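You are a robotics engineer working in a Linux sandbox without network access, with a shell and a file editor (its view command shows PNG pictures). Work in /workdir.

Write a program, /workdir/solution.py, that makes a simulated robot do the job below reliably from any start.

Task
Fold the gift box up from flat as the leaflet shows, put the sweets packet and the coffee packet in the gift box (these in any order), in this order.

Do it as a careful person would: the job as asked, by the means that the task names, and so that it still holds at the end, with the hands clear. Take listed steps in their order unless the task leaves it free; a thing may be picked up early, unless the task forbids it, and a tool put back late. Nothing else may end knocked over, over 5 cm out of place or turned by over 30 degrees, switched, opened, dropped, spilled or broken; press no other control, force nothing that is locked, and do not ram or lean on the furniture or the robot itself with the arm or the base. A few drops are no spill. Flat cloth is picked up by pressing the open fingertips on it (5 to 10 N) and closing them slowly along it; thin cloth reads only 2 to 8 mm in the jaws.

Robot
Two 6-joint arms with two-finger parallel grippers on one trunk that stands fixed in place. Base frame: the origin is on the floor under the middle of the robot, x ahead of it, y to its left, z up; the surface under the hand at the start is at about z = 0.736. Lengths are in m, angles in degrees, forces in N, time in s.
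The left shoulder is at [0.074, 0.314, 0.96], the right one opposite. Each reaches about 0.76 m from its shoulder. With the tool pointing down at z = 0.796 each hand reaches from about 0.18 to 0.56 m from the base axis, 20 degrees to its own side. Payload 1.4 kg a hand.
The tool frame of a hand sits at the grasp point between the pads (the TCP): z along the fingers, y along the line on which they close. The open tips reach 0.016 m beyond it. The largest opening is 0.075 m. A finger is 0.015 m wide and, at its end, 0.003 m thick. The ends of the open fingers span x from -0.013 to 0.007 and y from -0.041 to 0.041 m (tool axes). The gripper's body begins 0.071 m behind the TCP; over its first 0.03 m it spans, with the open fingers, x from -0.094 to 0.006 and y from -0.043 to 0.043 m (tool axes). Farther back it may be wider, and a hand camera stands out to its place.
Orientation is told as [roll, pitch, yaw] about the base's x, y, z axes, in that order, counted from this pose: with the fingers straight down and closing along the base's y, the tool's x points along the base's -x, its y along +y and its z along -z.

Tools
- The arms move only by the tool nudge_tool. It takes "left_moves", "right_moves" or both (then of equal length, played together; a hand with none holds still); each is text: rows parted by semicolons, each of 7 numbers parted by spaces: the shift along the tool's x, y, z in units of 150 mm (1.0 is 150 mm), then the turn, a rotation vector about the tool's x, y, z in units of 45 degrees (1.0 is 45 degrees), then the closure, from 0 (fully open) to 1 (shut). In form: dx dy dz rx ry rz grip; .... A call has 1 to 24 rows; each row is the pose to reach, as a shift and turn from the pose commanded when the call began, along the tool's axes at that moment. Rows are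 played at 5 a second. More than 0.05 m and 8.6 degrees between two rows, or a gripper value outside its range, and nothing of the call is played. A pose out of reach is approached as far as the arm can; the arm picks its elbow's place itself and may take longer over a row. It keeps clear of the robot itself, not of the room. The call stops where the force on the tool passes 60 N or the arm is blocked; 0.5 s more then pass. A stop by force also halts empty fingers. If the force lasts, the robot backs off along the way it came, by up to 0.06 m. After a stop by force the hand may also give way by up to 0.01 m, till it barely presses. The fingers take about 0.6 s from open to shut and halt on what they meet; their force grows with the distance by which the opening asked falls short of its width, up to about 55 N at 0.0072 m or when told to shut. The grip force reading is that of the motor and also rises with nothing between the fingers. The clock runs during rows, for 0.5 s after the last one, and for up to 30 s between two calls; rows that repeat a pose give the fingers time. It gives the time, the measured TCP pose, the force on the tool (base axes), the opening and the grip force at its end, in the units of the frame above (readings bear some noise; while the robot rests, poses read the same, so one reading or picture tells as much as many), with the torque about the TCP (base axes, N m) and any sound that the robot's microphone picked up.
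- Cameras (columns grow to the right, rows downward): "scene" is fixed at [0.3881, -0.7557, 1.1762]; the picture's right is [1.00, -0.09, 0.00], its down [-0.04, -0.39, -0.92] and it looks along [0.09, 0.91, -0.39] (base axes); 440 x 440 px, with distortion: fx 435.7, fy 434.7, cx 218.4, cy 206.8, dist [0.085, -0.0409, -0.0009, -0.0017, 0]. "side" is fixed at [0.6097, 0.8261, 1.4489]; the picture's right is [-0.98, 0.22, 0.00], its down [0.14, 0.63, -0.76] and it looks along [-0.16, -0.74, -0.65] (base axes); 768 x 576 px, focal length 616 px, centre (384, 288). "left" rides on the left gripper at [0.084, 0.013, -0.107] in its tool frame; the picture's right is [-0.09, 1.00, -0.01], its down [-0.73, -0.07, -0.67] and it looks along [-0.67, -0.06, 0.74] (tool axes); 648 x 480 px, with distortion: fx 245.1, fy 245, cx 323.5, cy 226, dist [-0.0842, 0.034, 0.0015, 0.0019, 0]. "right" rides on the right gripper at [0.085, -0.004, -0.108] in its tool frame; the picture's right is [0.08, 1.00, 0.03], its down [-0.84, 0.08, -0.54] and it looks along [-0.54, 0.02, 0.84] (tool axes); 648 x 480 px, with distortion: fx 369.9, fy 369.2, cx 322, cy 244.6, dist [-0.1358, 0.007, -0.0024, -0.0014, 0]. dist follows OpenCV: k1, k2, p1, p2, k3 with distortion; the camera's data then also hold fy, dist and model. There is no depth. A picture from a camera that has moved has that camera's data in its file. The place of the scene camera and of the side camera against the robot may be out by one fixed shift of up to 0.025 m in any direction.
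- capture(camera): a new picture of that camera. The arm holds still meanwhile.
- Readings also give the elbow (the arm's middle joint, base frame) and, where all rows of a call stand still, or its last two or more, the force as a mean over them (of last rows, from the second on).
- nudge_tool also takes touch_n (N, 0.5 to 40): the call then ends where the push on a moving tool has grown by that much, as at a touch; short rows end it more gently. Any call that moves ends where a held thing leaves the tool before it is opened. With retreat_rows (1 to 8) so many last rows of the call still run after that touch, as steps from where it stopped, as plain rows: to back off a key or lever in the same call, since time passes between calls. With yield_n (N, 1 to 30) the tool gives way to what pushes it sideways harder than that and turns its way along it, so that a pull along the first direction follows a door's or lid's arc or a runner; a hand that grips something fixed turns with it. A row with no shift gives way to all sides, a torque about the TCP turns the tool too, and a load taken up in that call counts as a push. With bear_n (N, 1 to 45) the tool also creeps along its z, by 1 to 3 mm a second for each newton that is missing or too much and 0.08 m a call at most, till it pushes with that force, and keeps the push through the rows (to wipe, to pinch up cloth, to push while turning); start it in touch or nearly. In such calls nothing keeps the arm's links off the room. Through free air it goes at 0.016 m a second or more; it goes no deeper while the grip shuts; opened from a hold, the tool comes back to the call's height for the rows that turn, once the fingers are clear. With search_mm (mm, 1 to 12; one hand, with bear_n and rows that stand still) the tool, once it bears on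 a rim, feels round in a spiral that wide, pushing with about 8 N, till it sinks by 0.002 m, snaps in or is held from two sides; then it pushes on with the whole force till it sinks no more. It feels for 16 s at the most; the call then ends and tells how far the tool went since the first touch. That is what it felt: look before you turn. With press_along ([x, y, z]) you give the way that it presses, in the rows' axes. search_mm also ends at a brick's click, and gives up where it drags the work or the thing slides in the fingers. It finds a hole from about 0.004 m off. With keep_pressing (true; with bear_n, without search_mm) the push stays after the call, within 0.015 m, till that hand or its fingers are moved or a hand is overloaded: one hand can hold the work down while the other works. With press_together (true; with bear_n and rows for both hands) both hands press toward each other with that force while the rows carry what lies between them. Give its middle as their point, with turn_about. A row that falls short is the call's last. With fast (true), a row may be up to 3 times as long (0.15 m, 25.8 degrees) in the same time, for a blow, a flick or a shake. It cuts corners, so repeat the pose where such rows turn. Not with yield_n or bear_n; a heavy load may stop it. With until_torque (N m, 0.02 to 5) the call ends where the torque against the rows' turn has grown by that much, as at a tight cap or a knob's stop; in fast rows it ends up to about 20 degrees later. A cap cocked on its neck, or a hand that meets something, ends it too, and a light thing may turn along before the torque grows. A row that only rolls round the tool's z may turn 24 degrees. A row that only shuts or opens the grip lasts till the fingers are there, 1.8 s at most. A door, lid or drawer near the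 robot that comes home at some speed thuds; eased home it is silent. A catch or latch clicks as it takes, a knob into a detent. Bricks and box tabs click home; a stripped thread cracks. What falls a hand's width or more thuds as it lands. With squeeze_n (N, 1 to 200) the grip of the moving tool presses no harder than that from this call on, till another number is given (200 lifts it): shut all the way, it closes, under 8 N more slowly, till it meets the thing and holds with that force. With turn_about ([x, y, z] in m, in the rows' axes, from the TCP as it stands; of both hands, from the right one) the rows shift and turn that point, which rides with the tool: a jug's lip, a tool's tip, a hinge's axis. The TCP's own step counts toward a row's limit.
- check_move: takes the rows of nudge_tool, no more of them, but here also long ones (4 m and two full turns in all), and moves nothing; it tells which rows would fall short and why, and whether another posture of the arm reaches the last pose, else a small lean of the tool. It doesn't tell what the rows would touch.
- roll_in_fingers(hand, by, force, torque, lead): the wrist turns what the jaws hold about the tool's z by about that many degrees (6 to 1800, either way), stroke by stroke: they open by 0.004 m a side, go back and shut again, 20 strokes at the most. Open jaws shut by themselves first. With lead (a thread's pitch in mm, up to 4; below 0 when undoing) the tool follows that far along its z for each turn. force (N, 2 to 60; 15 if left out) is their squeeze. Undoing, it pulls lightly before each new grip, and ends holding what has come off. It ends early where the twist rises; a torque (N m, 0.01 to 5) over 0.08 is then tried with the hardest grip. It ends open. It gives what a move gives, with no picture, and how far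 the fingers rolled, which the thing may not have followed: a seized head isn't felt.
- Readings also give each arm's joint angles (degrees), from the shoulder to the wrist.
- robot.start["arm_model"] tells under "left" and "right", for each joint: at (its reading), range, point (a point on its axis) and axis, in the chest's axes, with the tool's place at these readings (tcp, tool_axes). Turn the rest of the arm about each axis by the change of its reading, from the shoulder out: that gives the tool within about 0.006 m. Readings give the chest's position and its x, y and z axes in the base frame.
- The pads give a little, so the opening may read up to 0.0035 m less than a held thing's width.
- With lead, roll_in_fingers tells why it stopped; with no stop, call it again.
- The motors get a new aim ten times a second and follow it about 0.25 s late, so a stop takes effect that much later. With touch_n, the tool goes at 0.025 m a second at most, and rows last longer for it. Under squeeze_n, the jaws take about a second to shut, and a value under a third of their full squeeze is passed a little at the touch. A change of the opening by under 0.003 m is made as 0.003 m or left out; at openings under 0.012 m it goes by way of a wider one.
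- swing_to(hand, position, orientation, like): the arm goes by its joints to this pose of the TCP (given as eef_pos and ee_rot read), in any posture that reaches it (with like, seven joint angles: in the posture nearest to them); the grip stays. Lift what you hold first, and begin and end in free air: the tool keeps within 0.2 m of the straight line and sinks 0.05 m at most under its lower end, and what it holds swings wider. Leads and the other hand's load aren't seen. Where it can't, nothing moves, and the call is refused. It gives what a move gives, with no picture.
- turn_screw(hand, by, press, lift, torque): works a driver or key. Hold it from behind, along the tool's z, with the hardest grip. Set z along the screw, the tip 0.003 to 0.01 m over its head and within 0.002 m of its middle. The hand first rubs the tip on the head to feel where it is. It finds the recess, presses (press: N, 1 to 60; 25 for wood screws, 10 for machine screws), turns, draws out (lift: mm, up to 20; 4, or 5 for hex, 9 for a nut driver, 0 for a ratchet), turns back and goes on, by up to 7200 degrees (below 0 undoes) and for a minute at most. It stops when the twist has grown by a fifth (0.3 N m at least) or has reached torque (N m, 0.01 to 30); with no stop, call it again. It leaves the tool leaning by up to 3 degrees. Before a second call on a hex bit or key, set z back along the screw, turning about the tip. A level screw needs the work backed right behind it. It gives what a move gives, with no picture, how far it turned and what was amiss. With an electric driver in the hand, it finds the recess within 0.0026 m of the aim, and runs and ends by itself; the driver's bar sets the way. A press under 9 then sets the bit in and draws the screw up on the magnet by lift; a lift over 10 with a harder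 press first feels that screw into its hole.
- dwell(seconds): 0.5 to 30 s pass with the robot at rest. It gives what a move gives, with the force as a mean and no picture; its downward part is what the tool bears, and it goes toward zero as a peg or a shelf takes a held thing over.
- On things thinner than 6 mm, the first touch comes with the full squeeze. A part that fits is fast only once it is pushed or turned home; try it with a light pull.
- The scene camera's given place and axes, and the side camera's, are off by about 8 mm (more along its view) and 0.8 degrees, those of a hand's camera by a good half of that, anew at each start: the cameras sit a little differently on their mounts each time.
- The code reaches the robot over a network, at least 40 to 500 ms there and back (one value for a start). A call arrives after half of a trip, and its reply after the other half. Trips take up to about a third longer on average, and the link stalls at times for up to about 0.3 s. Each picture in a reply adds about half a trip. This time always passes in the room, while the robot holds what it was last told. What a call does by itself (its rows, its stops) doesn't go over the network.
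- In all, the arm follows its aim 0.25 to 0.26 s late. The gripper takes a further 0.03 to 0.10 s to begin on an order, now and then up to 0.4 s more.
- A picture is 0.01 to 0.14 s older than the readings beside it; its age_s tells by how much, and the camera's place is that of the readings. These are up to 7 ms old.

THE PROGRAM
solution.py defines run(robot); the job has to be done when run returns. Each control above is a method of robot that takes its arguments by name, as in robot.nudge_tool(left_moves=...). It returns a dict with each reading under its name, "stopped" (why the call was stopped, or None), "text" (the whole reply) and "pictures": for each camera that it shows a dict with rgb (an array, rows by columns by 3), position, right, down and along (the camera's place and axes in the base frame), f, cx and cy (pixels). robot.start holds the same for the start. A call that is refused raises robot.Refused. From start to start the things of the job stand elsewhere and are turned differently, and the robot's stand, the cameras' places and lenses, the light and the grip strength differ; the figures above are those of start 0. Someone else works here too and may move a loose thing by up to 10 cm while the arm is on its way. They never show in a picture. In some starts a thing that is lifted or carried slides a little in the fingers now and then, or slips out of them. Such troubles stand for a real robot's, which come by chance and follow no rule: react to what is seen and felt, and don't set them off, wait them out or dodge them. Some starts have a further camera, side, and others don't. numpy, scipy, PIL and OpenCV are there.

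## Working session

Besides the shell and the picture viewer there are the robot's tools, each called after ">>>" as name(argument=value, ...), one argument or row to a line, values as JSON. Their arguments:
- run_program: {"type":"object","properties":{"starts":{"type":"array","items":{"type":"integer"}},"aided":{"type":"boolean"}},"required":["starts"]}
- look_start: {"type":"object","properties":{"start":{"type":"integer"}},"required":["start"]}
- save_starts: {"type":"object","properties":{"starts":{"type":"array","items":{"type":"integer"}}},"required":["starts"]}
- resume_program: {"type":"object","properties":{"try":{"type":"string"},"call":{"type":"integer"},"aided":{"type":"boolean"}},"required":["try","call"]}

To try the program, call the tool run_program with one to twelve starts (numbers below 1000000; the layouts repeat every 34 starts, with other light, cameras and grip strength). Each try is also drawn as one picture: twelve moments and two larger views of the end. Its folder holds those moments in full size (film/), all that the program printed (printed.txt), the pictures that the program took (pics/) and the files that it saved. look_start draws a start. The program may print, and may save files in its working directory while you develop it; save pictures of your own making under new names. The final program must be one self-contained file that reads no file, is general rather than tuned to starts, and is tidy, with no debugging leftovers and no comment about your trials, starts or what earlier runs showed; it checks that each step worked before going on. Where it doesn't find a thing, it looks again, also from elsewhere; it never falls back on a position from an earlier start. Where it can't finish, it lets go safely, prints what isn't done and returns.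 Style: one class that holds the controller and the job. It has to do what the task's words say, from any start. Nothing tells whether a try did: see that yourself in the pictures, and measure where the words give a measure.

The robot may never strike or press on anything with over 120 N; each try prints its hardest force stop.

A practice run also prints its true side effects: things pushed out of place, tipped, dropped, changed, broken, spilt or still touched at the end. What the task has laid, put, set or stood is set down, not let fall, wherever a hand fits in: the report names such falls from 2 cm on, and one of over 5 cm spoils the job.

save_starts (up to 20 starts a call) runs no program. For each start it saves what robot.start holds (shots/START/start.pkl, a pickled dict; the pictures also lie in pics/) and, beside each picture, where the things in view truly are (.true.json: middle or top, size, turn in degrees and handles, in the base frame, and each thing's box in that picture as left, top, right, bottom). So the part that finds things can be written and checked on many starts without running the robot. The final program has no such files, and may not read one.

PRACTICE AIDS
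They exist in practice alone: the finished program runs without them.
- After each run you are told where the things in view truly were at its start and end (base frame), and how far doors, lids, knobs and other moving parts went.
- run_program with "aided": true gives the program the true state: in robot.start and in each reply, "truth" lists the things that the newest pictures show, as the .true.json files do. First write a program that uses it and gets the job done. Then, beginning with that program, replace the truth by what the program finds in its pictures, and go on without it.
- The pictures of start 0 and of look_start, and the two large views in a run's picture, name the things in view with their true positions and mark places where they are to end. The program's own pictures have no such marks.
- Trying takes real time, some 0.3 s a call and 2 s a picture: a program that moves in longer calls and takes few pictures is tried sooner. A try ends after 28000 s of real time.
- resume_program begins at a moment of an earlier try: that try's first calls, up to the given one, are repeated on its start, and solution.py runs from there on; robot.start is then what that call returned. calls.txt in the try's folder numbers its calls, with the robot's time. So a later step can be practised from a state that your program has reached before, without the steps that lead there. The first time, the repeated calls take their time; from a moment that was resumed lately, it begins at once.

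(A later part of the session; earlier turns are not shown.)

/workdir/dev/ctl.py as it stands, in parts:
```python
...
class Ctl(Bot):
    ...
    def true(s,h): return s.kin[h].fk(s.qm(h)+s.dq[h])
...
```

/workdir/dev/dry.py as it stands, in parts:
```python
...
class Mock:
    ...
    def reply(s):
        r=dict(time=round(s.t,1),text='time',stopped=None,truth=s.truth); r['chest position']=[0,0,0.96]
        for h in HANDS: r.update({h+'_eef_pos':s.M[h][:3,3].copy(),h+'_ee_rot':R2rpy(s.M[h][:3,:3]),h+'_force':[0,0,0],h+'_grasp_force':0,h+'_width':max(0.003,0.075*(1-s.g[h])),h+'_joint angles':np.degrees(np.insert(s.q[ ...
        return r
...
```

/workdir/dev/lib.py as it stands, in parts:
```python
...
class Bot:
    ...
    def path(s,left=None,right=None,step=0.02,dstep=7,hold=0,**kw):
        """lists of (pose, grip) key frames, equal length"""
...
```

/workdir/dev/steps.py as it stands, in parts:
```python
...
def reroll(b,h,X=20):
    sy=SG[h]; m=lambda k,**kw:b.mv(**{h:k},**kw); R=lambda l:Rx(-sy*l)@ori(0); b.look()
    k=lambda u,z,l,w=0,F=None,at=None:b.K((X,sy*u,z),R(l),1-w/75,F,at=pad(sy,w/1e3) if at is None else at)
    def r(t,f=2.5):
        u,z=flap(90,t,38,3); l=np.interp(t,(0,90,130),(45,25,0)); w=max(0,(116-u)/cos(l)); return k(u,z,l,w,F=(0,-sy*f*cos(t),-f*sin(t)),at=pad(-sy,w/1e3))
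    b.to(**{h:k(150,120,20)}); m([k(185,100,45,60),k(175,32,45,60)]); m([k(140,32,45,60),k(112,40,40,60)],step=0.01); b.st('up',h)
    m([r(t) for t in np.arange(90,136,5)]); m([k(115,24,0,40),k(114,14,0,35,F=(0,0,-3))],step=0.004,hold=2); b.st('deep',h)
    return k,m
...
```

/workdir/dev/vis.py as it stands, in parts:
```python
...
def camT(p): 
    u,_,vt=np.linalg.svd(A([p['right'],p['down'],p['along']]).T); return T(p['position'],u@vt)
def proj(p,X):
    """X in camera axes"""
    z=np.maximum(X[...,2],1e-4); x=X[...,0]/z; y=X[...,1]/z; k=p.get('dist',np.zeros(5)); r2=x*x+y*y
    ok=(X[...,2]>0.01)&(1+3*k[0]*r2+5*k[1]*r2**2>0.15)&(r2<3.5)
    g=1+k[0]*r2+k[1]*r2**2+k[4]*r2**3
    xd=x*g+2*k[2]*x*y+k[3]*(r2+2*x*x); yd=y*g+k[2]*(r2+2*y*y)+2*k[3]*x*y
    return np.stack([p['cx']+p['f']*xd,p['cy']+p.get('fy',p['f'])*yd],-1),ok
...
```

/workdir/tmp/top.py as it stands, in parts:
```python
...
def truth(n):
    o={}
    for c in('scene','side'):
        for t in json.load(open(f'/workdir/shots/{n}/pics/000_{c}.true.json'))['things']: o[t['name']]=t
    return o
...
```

```bash
cd /workdir
cp dev/steps.py dev/steps_040.py; cat tmp/top.py; python3 - <<'E'
import json,glob,collections
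names=collections.Counter()
for n in range(34):
    th={}
    for f in glob.glob(f'shots/{n}/pics/*.true.json'):
        for t in json.load(open(f))['things']: th[t['name']]=t
    o=''
    for k,t in th.items():
        if k.startswith('gift box '): continue
        names[k]+=1
    f=lambda k:(f"({th[k]['centre'][0]:.2f},{th[k]['centre'][1]:.2f},{th[k]['yaw']%180:.0f})" if k in th else '-')
    print(n,f('gift box'),'S',f('sweets packet'),'C',f('coffee packet'),'L',f('leaflet'),[(k[:8],f(k)) for k in th if not k.startswith(('gift','sweets','coffee','leaflet')) and 'centre' in th[k]])
print(names)
E
```

```text
import sys; sys.path.insert(0,'/workdir/dev')
from lab import *
def truth(n):
    o={}
    for c in('scene','side'):
        for t in json.load(open(f'/workdir/shots/{n}/pics/000_{c}.true.json'))['things']: o[t['name']]=t
    return o
if __name__=='__main__':
    TH={n:truth(n) for n in range(34)}; order=sorted(TH,key=lambda n:-TH[n]['gift box']['centre'][0]); ims=[]
    print([(n,TH[n]['gift box']['centre'][:2],round(TH[n]['gift box']['yaw']%180)) for n in order])
    for n in order[:12]:
        p=pickle.load(open(f'/workdir/shots/{n}/start.pkl','rb'))['pictures']['side']; z=TH[n]['gift box']['foot_top_z'][0]; s=0.0025
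        y,x=np.meshgrid(np.arange(0.5,-0.5,-s),np.arange(0.85,0.1,-s)); u,_=proj(p,tf(inv(camT(p)),np.stack([x,y,0*x+z],-1)))
        im=cv2.remap(p['rgb'][:,:,::-1],u[...,0].astype('f4'),u[...,1].astype('f4'),1); im=(255*(im/255.)**0.7).astype('u1')
        for X in(.3,.4,.5): cv2.line(im,(0,int((0.85-X)/s)),(400,int((0.85-X)/s)),(255,255,0))
        cv2.line(im,(200,0),(200,300),(255,255,0)); cv2.putText(im,str(n),(4,20),0,0.7,(0,255,255),2); ims.append(im[:300,:400])
    cv2.imwrite('/workdir/tmp/m.png',np.vstack([np.hstack(ims[i:i+4]) for i in (0,4,8)]))
0 (0.52,0.12,108) S (0.52,0.42,166) C (0.47,-0.26,12) L - []
1 (0.43,0.15,106) S (0.22,0.39,22) C (0.41,-0.13,169) L - []
2 (0.47,-0.08,108) S (0.42,0.22,111) C (0.52,-0.42,131) L - []
3 (0.46,0.12,130) S (0.43,0.44,149) C (0.51,-0.27,34) L - []
4 (0.41,-0.09,93) S (0.25,0.22,85) C (0.42,-0.39,28) L - []
5 (0.52,-0.19,104) S (0.51,0.14,120) C (0.34,-0.45,2) L - []
6 (0.45,0.06,119) S (0.55,0.42,114) C (0.62,-0.34,137) L - []
7 (0.50,-0.10,114) S (0.42,0.24,8) C (0.45,-0.47,96) L - []
8 (0.42,-0.10,82) S (0.52,0.25,151) C (0.53,-0.46,104) L - []
9 (0.44,-0.06,133) S (0.23,0.28,15) C (0.45,-0.31,111) L - []
10 (0.43,-0.03,148) S (0.37,0.37,62) C (0.38,-0.26,35) L - []
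11 (0.37,-0.13,64) S (0.31,0.24,59) C (0.34,-0.51,122) L - []
12 (0.43,-0.14,65) S (0.39,0.26,99) C (0.40,-0.45,173) L - []
13 (0.41,0.05,140) S (0.38,0.35,2) C (0.43,-0.29,20) L - []
14 (0.44,0.04,74) S (0.26,0.36,37) C (0.49,-0.34,151) L - []
15 (0.34,-0.06,111) S (0.51,0.32,72) C (0.38,-0.34,5) L - []
16 (0.42,-0.13,108) S (0.46,0.27,153) C (0.43,-0.47,40) L - []
17 (0.50,0.06,125) S (0.57,0.28,91) C (0.53,-0.42,41) L - []
18 (0.38,-0.23,73) S (0.37,0.13,161) C (0.46,-0.47,33) L - []
19 (0.50,-0.14,57) S (0.62,0.18,43) C (0.68,-0.34,69) L - []
20 (0.46,-0.15,68) S (0.54,0.13,163) C (0.27,-0.42,33) L (0.73,-0.22,91) []
21 (0.48,0.04,140) S (0.49,0.37,110) C (0.60,-0.28,103) L - []
22 (0.37,-0.14,94) S (0.35,0.30,166) C (0.24,-0.37,162) L - []
23 (0.43,0.08,47) S (0.34,0.30,145) C (0.44,-0.37,169) L - []
24 (0.41,-0.12,179) S (0.52,0.22,110) C (0.38,-0.39,165) L - []
25 (0.41,-0.21,77) S (0.51,0.11,65) C (0.29,-0.46,129) L - []
26 (0.36,-0.01,74) S (0.43,0.27,166) C (0.43,-0.36,147) L (0.69,0.01,113) []
27 (0.45,-0.06,120) S (0.34,0.22,25) C (0.49,-0.46,62) L - []
28 (0.31,0.10,98) S (0.42,0.45,28) C (0.63,-0.19,85) L - []
29 (0.44,-0.03,107) S (0.35,0.27,11) C (0.35,-0.41,137) L (0.68,-0.27,71) []
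30 (0.49,-0.14,36) S (0.36,0.06,10) C (0.35,-0.50,176) L - []
31 (0.43,-0.21,153) S (0.60,0.13,97) C (0.41,-0.51,179) L - []
32 (0.45,-0.02,50) S (0.37,0.24,121) C (0.41,-0.42,133) L - []
33 (0.33,0.08,98) S (0.34,0.38,73) C (0.55,-0.30,66) L - []
Counter({'gift box': 34, 'sweets packet': 34, 'coffee packet': 34, 'leaflet': 3})
```

```bash
cd /workdir; cat > tmp/top2.py <<'E'
import sys; sys.path.insert(0,'/workdir/tmp')
from top import *
ims=[]; L=[int(a) for a in sys.argv[1:]]
for n in L:
    P=pickle.load(open(f'/workdir/shots/{n}/start.pkl','rb'))['pictures']; z=truth(n)['gift box']['foot_top_z'][0]; s=0.0045
    y,x=np.meshgrid(np.arange(0.7,-0.7,-s),np.arange(0.85,0.1,-s)); o=[]
    for c in('scene','side'):
        p=P[c]; u,ok=proj(p,tf(inv(camT(p)),np.stack([x,y,0*x+z],-1))); u[~ok]=-9
        o.append(cv2.remap(p['rgb'][:,:,::-1],u[...,0].astype('f4'),u[...,1].astype('f4'),1))
    im=np.where(o[1].sum(2,keepdims=True)>0,o[1],o[0]); im=(255*(im/255.)**0.7).astype('u1')
    for Y in(-.45,.45): cv2.circle(im,(int((0.7-Y)/s),int((0.85-.45)/s)),13,(255,255,0))
    cv2.putText(im,str(n),(4,20),0,0.7,(0,255,255),2); ims.append(im[:166,:310])
while len(ims)%6: ims.append(ims[0]*0)
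cv2.imwrite('/workdir/tmp/m.png',np.vstack([np.hstack(ims[i:i+6]) for i in range(0,len(ims),6)]))
E
python3 tmp/top2.py $(seq 0 33)
```

```text
(no output)
```

View /workdir/tmp/m.png

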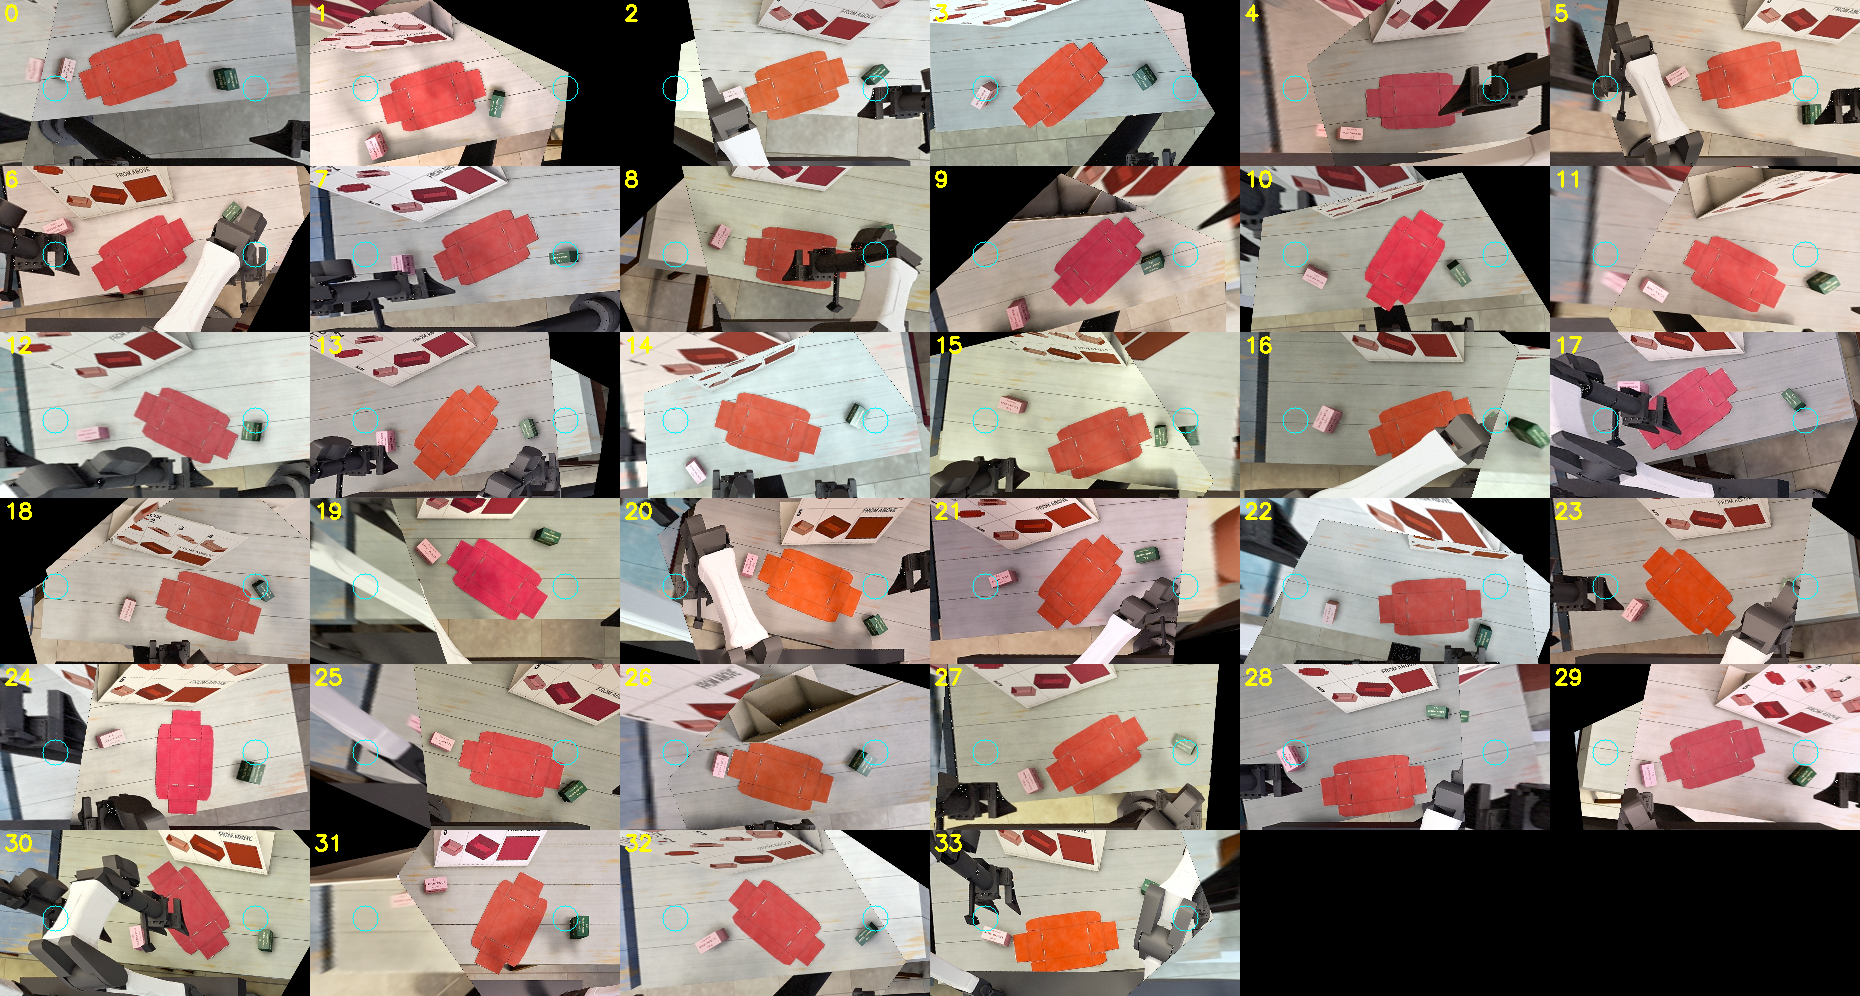

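```bash
cd /workdir; python3 - <<'E'
import sys; sys.path.insert(0,'/workdir/tmp')
from top import *
for n in range(0,34):
    S=pickle.load(open(f'/workdir/shots/{n}/start.pkl','rb')); P=S['pictures']; o=f'{n} '
    for c in('scene','side'):
        p=P[c]; X=A([[0.39+a,b,0.74] for a in(-.125,.125) for b in(-.23,.23)]+[[.4,.37,.75],[.4,-.37,.75]]); u,ok=proj(p,tf(inv(camT(p)),X)); H,W=p['rgb'].shape[:2]; ok&=(u[:,0]>0)&(u[:,0]<W)&(u[:,1]>0)&(u[:,1]<H)
        d=np.linalg.norm(A(p['position'])-[.39,0,.74]); o+=f"{np.round(p['position'],2).tolist()} {d/p['f']*1e3:.1f} {''.join(str(int(k)) for k in ok)} | ".replace(', ',',')
    print(o,*[f"{P[h]['f']:.0f}" for h in HANDS])
print({k:(type(v).__name__) for k,v in S.items()}); print({k:v for k,v in P['left'].items() if k!='rgb'}); print({P[c]['rgb'].shape for c in P})
E
```

```text
0 [0.39,-0.76,1.18] 2.0 111111 | [0.61,0.83,1.45] 1.8 111111 |  245 370
1 [0.22,-1.06,1.13] 1.9 111111 | [0.88,-0.26,1.49] 1.4 111111 |  280 280
2 [0.47,0.85,1.05] 2.0 111111 | [0.37,0.55,1.59] 1.6 111101 |  298 259
3 [0.58,-0.87,1.15] 2.3 111111 | [1.12,-0.88,1.62] 1.8 111111 |  305 245
4 [0.17,-0.91,1.06] 1.9 111111 | [0.12,0.64,1.35] 1.3 111101 |  260 333
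5 [0.16,-0.89,1.22] 3.1 111111 | [0.25,0.51,1.66] 1.9 111111 |  244 292
6 [-0.05,-1.11,1.21] 2.1 111111 | [0.19,-0.51,1.62] 2.0 111111 |  287 244
7 [0.29,-1.03,1.08] 1.9 111111 | [0.47,-1.55,1.8] 2.4 111111 |  287 301
8 [-0.14,1.36,1.23] 2.6 111111 | [0.33,0.8,1.71] 1.6 111101 |  277 261
9 [0.03,0.78,1.16] 2.3 111111 | [1.06,-0.42,1.4] 1.5 111111 |  230 265
10 [0.11,-0.71,1.28] 1.6 111111 | [0.97,0.21,1.61] 1.5 111111 |  230 250
11 [0.14,-1.03,1.07] 2.4 111111 | [0.71,0.58,1.35] 1.4 111101 |  335 274
12 [0.56,-1.0,1.17] 2.8 111111 | [0.31,-1.56,1.77] 2.4 111111 |  244 284
13 [0.28,-1.22,1.11] 2.1 111111 | [0.5,-0.84,1.84] 1.8 111111 |  260 236
14 [0.4,-1.54,1.5] 2.9 111111 | [0.89,0.19,1.65] 1.6 111111 |  238 246
15 [0.27,0.8,1.11] 2.2 111111 | [0.72,-0.56,1.58] 1.5 111111 |  279 270
16 [0.89,0.72,1.21] 2.5 111111 | [0.23,-0.79,1.54] 1.6 111111 |  282 270
17 [0.32,-0.88,1.1] 1.7 111111 | [-0.02,-1.24,1.91] 2.2 111111 |  266 265
18 [0.07,0.96,1.21] 1.9 111111 | [0.71,0.16,1.66] 1.7 111111 |  227 302
19 [-0.38,-1.19,1.54] 2.8 111111 | [0.31,0.59,1.59] 1.3 101001 |  293 249
20 [-0.04,-0.82,1.28] 2.2 111111 | [0.12,0.45,1.64] 1.9 111111 |  261 254
21 [-0.0,0.81,1.06] 1.8 111111 | [0.39,-0.9,1.85] 1.8 111111 |  246 253
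22 [-0.04,-1.16,1.28] 2.4 111111 | [0.87,-0.15,1.61] 1.5 111111 |  261 362
23 [-0.01,-1.47,1.51] 2.8 111111 | [0.35,-0.58,1.58] 1.7 111111 |  254 261
24 [0.19,-0.78,1.28] 1.9 111111 | [0.56,0.71,1.42] 1.5 111101 |  276 246
25 [-0.34,-1.02,1.28] 2.5 111111 | [0.35,0.45,1.63] 1.4 101001 |  268 280
26 [0.39,-1.24,1.18] 2.3 111111 | [0.84,0.45,1.39] 1.5 111111 |  268 271
27 [0.39,-0.99,1.09] 2.1 111111 | [0.39,-0.63,1.63] 1.8 111111 |  276 288
28 [0.46,0.87,1.26] 2.2 111111 | [0.43,-0.55,1.59] 1.6 111110 |  225 269
29 [0.23,1.19,1.16] 2.1 111111 | [0.53,0.58,1.54] 1.5 111101 |  231 302
30 [0.1,-1.0,1.12] 2.5 111111 | [-0.05,-0.95,1.78] 1.9 111111 |  260 256
31 [0.94,-0.87,1.13] 3.1 111111 | [0.05,0.38,1.64] 1.3 101001 |  297 257
32 [0.15,-1.29,1.11] 2.3 111111 | [0.8,-0.68,1.46] 1.5 111111 |  244 284
33 [0.23,0.9,1.19] 2.7 111111 | [-0.06,-0.32,1.65] 1.7 111111 |  273 250
{'stopped': 'NoneType', 'text': 'str', 'time': 'float', 'left_eef_pos': 'list', 'left_ee_rot': 'list', 'left_force': 'list', 'left_wrist_torque': 'list', 'left_width': 'float', 'left_grasp_force': 'float', 'left_joint angles': 'list', 'left_elbow': 'list', 'right_eef_pos': 'list', 'right_ee_rot': 'list', 'right_force': 'list', 'right_wrist_torque': 'list', 'right_width': 'float', 'right_grasp_force': 'float', 'right_joint angles': 'list', 'right_elbow': 'list', 'chest position': 'list', 'chest axes': 'list', 'pictures': 'dict', 'arm_model': 'dict'}
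{'position': array([0.2582, 0.2129, 1.0531]), 'right': array([0.1637, 0.9848, 0.0577]), 'down': array([ 0.7744, -0.1645,  0.611 ]), 'along': array([ 0.6112, -0.0554, -0.7896]), 'f': 272.6, 'cx': 310.1, 'cy': 238.9, 'fy': 272.5, 'dist': array([-0.1085,  0.0232,  0.0016, -0.0008,  0.    ]), 'model': 'radial', 'age_s': 0.103}
{(576, 768, 3), (480, 648, 3), (440, 440, 3)}
```

```bash
cd /workdir
cat > tmp/col.py <<'E'
import sys; sys.path.insert(0,'/workdir/tmp')
from top import *
S=700; im=np.full((S,S*2,3),255,'u1'); tiles=[]
f=lambda a,b:(int(350+a*1300),int(330-b*1100))
cv2.line(im,f(-1,0),f(1,0),(0,0,0)); cv2.line(im,f(0,-1),f(0,1),(0,0,0))
for t in np.arange(-.3,.8,.1): cv2.line(im,f(t,-.01),f(t,.01),(0,0,0)); cv2.line(im,f(-.01,t),f(.01,t),(0,0,0))
for n in range(34):
    P=pickle.load(open(f'/workdir/shots/{n}/start.pkl','rb'))['pictures']
    for c,p in P.items():
        J=json.load(open(f'/workdir/shots/{n}/pics/000_{c}.true.json'))['things']; J={t['name']:t for t in J}; rgb=cv2.GaussianBlur(p['rgb'].astype('f4'),(0,0),0.8); H,W=rgb.shape[:2]
        y,x=np.meshgrid(np.arange(-.45,.45,.01),np.arange(.3,.6,.01)); u,ok=proj(p,tf(inv(camT(p)),np.stack([x,y,0*x+.735],-1).reshape(-1,3))); ok&=(u>0).all(1)&(u<[W-1,H-1]).all(1)
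        if ok.sum()<100: continue
        v=rgb[u[ok,1].astype(int),u[ok,0].astype(int)]; a=v; v=v[v[:,0]<1.3*v[:,1]]; w=np.median(v[v[:,1]>0.6*np.percentile(v[:,1],80)],0); q=rgb/w
        for k in('sweets packet','coffee packet','gift box'):
            if k not in J: continue
            key=[x for x in J[k] if 'box' in x][0]; l,t,r,b=np.clip(np.array(J[k][key]).astype(int),0,[W,H,W,H])
            if r-l<8 or b-t<8: continue
            s=q[t:b,l:r].reshape(-1,3); s=s[np.random.randint(len(s),size=60)]
            for e in s: cv2.circle(im,f((e[0]-e[1])/(e[0]+e[1]+.12),(e[2]-e[1])/(e[2]+e[1]+.12)),2,[int(z) for z in np.clip(e[::-1]*170,0,255)],-1)
            if k!='gift box' and c in HANDS and r-l>30 and b-t>30: tiles.append(cv2.resize(np.clip(q[max(0,t-9):b+9,max(0,l-9):r+9,::-1]*170,0,255).astype('u1'),(100,100)))
print(len(tiles),J.get('sweets packet') or J.get('coffee packet')); tiles=(tiles+[tiles[0]*0]*42)[:42]
cv2.imwrite('/workdir/tmp/m.png',np.vstack([im]+[np.hstack(tiles[i:i+14]) for i in(0,14,28)]))
E
python3 tmp/col.py
```

```text
Traceback (most recent call last):
  File "/workdir/tmp/col.py", line 16, in <module>
    key=[x for x in J[k] if 'box' in x][0]; l,t,r,b=np.clip(np.array(J[k][key]).astype(int),0,[W,H,W,H])
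        ~~~~~~~~~~~~~~~~~~~~~~~~~~~~~~~^^^
IndexError: list index out of range
```

View /workdir/tmp/m.png

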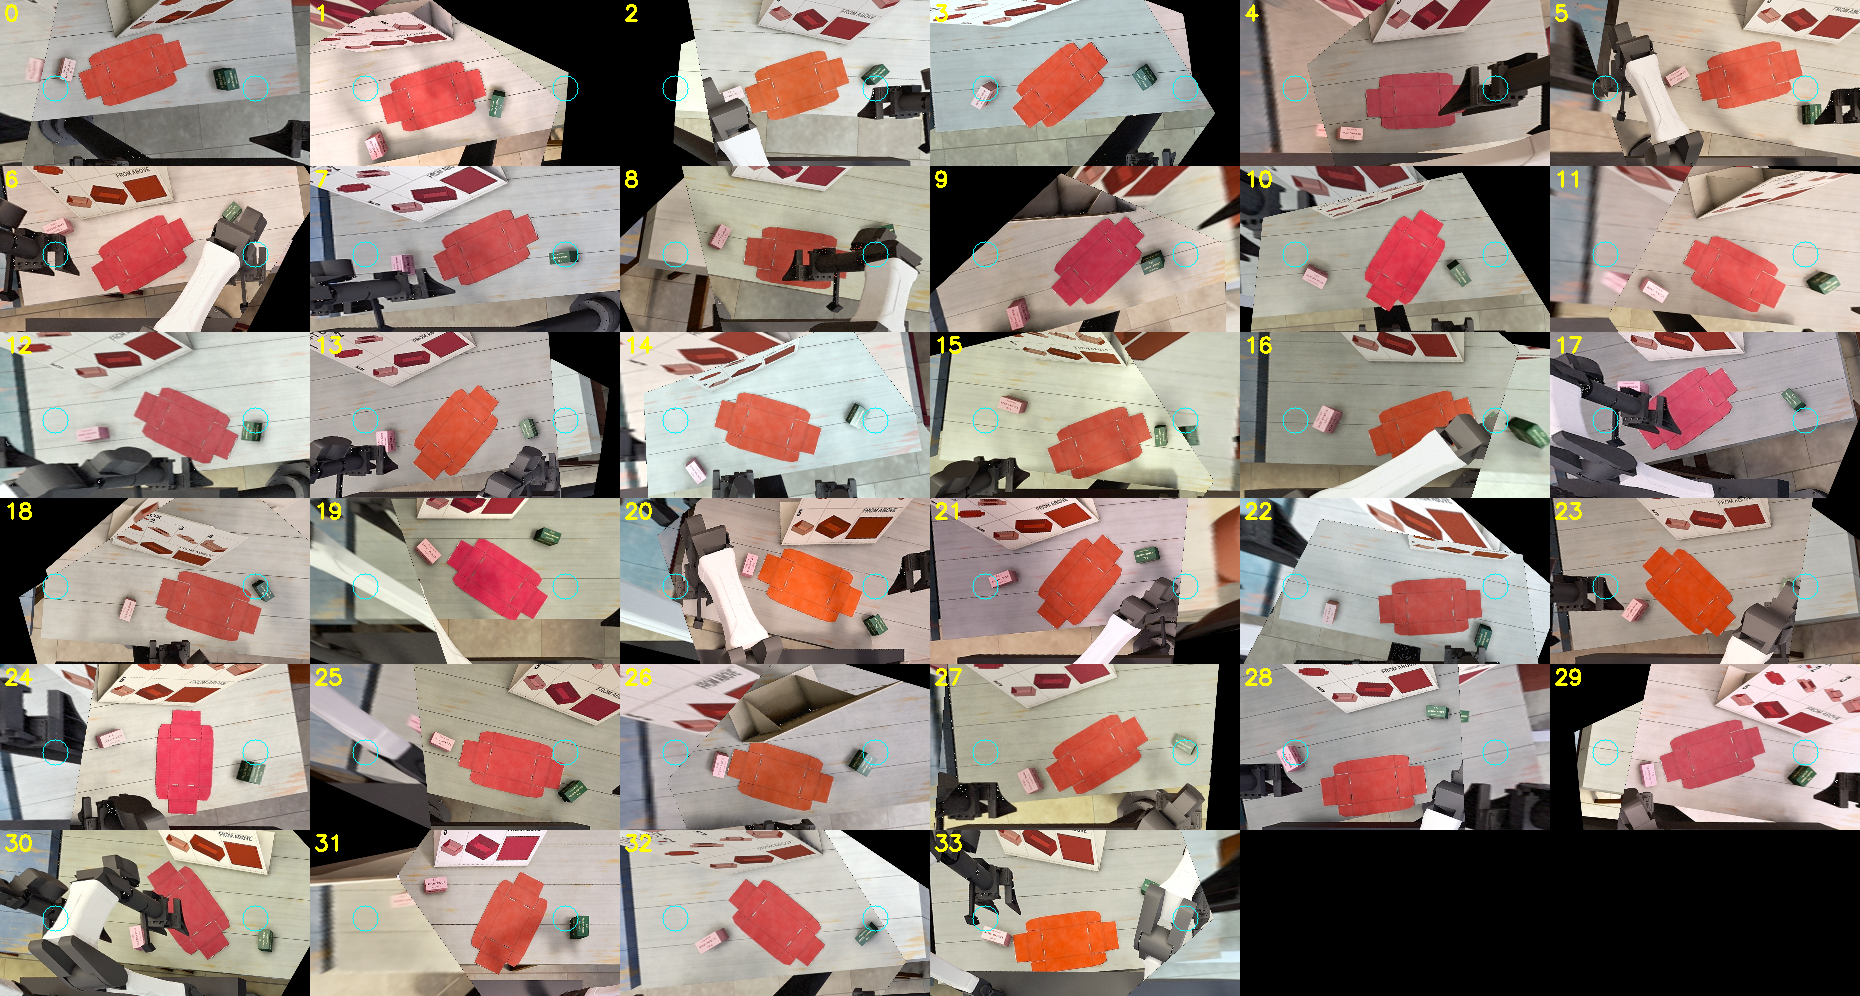

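```bash
cd /workdir && ls -la . dev tmp src 2>/dev/null | head -100
```

```text
.:
total 40
drwxr-xr-x  8 agent agent 4096 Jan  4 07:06 .
drwxr-xr-x 22 root  root  4096 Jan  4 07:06 ..
drwxr-xr-x  3 agent agent 4096 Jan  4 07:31 dev
drwxr-xr-x  2 agent agent 4096 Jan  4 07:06 pics
drwxr-xr-x 41 agent agent 4096 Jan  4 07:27 runs
drwxr-xr-x 36 agent agent 4096 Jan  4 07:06 shots
-rw-r--r--  1 agent agent  108 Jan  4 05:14 solution.py
drwxr-xr-x  3 agent agent 4096 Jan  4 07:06 start0
drwxr-xr-x  3 agent agent 4096 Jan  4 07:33 tmp

dev:
total 108
drwxr-xr-x 3 agent agent 4096 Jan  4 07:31 .
drwxr-xr-x 8 agent agent 4096 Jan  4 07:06 ..
drwxr-xr-x 2 agent agent 4096 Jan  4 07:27 __pycache__
-rw-r--r-- 1 agent agent  344 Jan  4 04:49 coll.npy
-rw-r--r-- 1 agent agent 2827 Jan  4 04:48 coll.py
-rw-r--r-- 1 agent agent 5256 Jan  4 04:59 ctl.py
-rw-r--r-- 1 agent agent 2624 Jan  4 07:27 dry.py
-rwxr-xr-x 1 agent agent  219 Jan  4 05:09 l.sh
-rw-r--r-- 1 agent agent 8745 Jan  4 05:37 lab.py
-rwxr-xr-x 1 agent agent  186 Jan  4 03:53 last.sh
-rw-r--r-- 1 agent agent 6323 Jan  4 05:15 lib.py
-rw-r--r-- 1 agent agent  581 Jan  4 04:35 res.py
-rw-r--r-- 1 agent agent 1180 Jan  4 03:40 show.py
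-rw-r--r-- 1 agent agent  108 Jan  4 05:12 sol_steps.py
-rw-r--r-- 1 agent agent 9115 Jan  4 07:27 steps.py
-rw-r--r-- 1 agent agent 9115 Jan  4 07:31 steps_040.py
-rw-r--r-- 1 agent agent 3130 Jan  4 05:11 steps_a.py
-rw-r--r-- 1 agent agent 4350 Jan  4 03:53 vis.py

tmp:
total 8768
drwxr-xr-x 3 agent agent    4096 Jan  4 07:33 .
drwxr-xr-x 8 agent agent    4096 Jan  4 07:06 ..
-rw-r--r-- 1 agent agent     950 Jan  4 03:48 an1.py
-rw-r--r-- 1 agent agent    1722 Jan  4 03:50 an2.py
-rw-r--r-- 1 agent agent     517 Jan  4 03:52 an3.py
-rw-r--r-- 1 agent agent     800 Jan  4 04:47 c2.py
-rw-r--r-- 1 agent agent    2202 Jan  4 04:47 cal.py
-rw-r--r-- 1 agent agent    1861 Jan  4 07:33 col.py
drwxr-xr-x 2 agent agent    4096 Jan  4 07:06 dry
-rw-r--r-- 1 agent agent     533 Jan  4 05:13 fing.py
-rw-r--r-- 1 agent agent    1025 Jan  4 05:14 fv.py
-rw-r--r-- 1 agent agent    1650 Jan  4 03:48 geo.py
-rw-r--r-- 1 agent agent     854 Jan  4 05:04 ikq.py
-rw-r--r-- 1 agent agent     954 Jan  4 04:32 kfit.py
-rw-r--r-- 1 agent agent 2742923 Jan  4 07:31 m.png
-rw-r--r-- 1 agent agent 3224904 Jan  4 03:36 m1.png
-rw-r--r-- 1 agent agent     508 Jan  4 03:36 mont.py
-rw-r--r-- 1 agent agent 1310725 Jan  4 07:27 state.pkl
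-rw-r--r-- 1 agent agent  166686 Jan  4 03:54 state_008_start4.pkl
-rw-r--r-- 1 agent agent  110250 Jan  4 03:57 state_009_start4.pkl
-rw-r--r-- 1 agent agent   83697 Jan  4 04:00 state_010_start4.pkl
-rw-r--r-- 1 agent agent   76672 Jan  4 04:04 state_011_start4.pkl
-rw-r--r-- 1 agent agent  104187 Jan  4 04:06 state_012_start4.pkl
-rw-r--r-- 1 agent agent  104187 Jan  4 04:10 state_013_start4.pkl
-rw-r--r-- 1 agent agent  127867 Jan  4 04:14 state_014_start24.pkl
-rw-r--r-- 1 agent agent   92531 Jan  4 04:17 state_015_start24.pkl
-rw-r--r-- 1 agent agent   29869 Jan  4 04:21 state_016_start24.pkl
-rw-r--r-- 1 agent agent  167343 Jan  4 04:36 state_018_start4.pkl
-rw-r--r-- 1 agent agent  256331 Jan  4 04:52 state_020_start4.pkl
-rw-r--r-- 1 agent agent    4747 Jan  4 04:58 state_021_start4.pkl
-rw-r--r-- 1 agent agent  266408 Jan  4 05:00 state_022_start4.pkl
-rw-r--r-- 1 agent agent     585 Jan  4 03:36 summ.py
-rw-r--r-- 1 agent agent    1194 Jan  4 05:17 top.py
-rw-r--r-- 1 agent agent     921 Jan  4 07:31 top2.py
```

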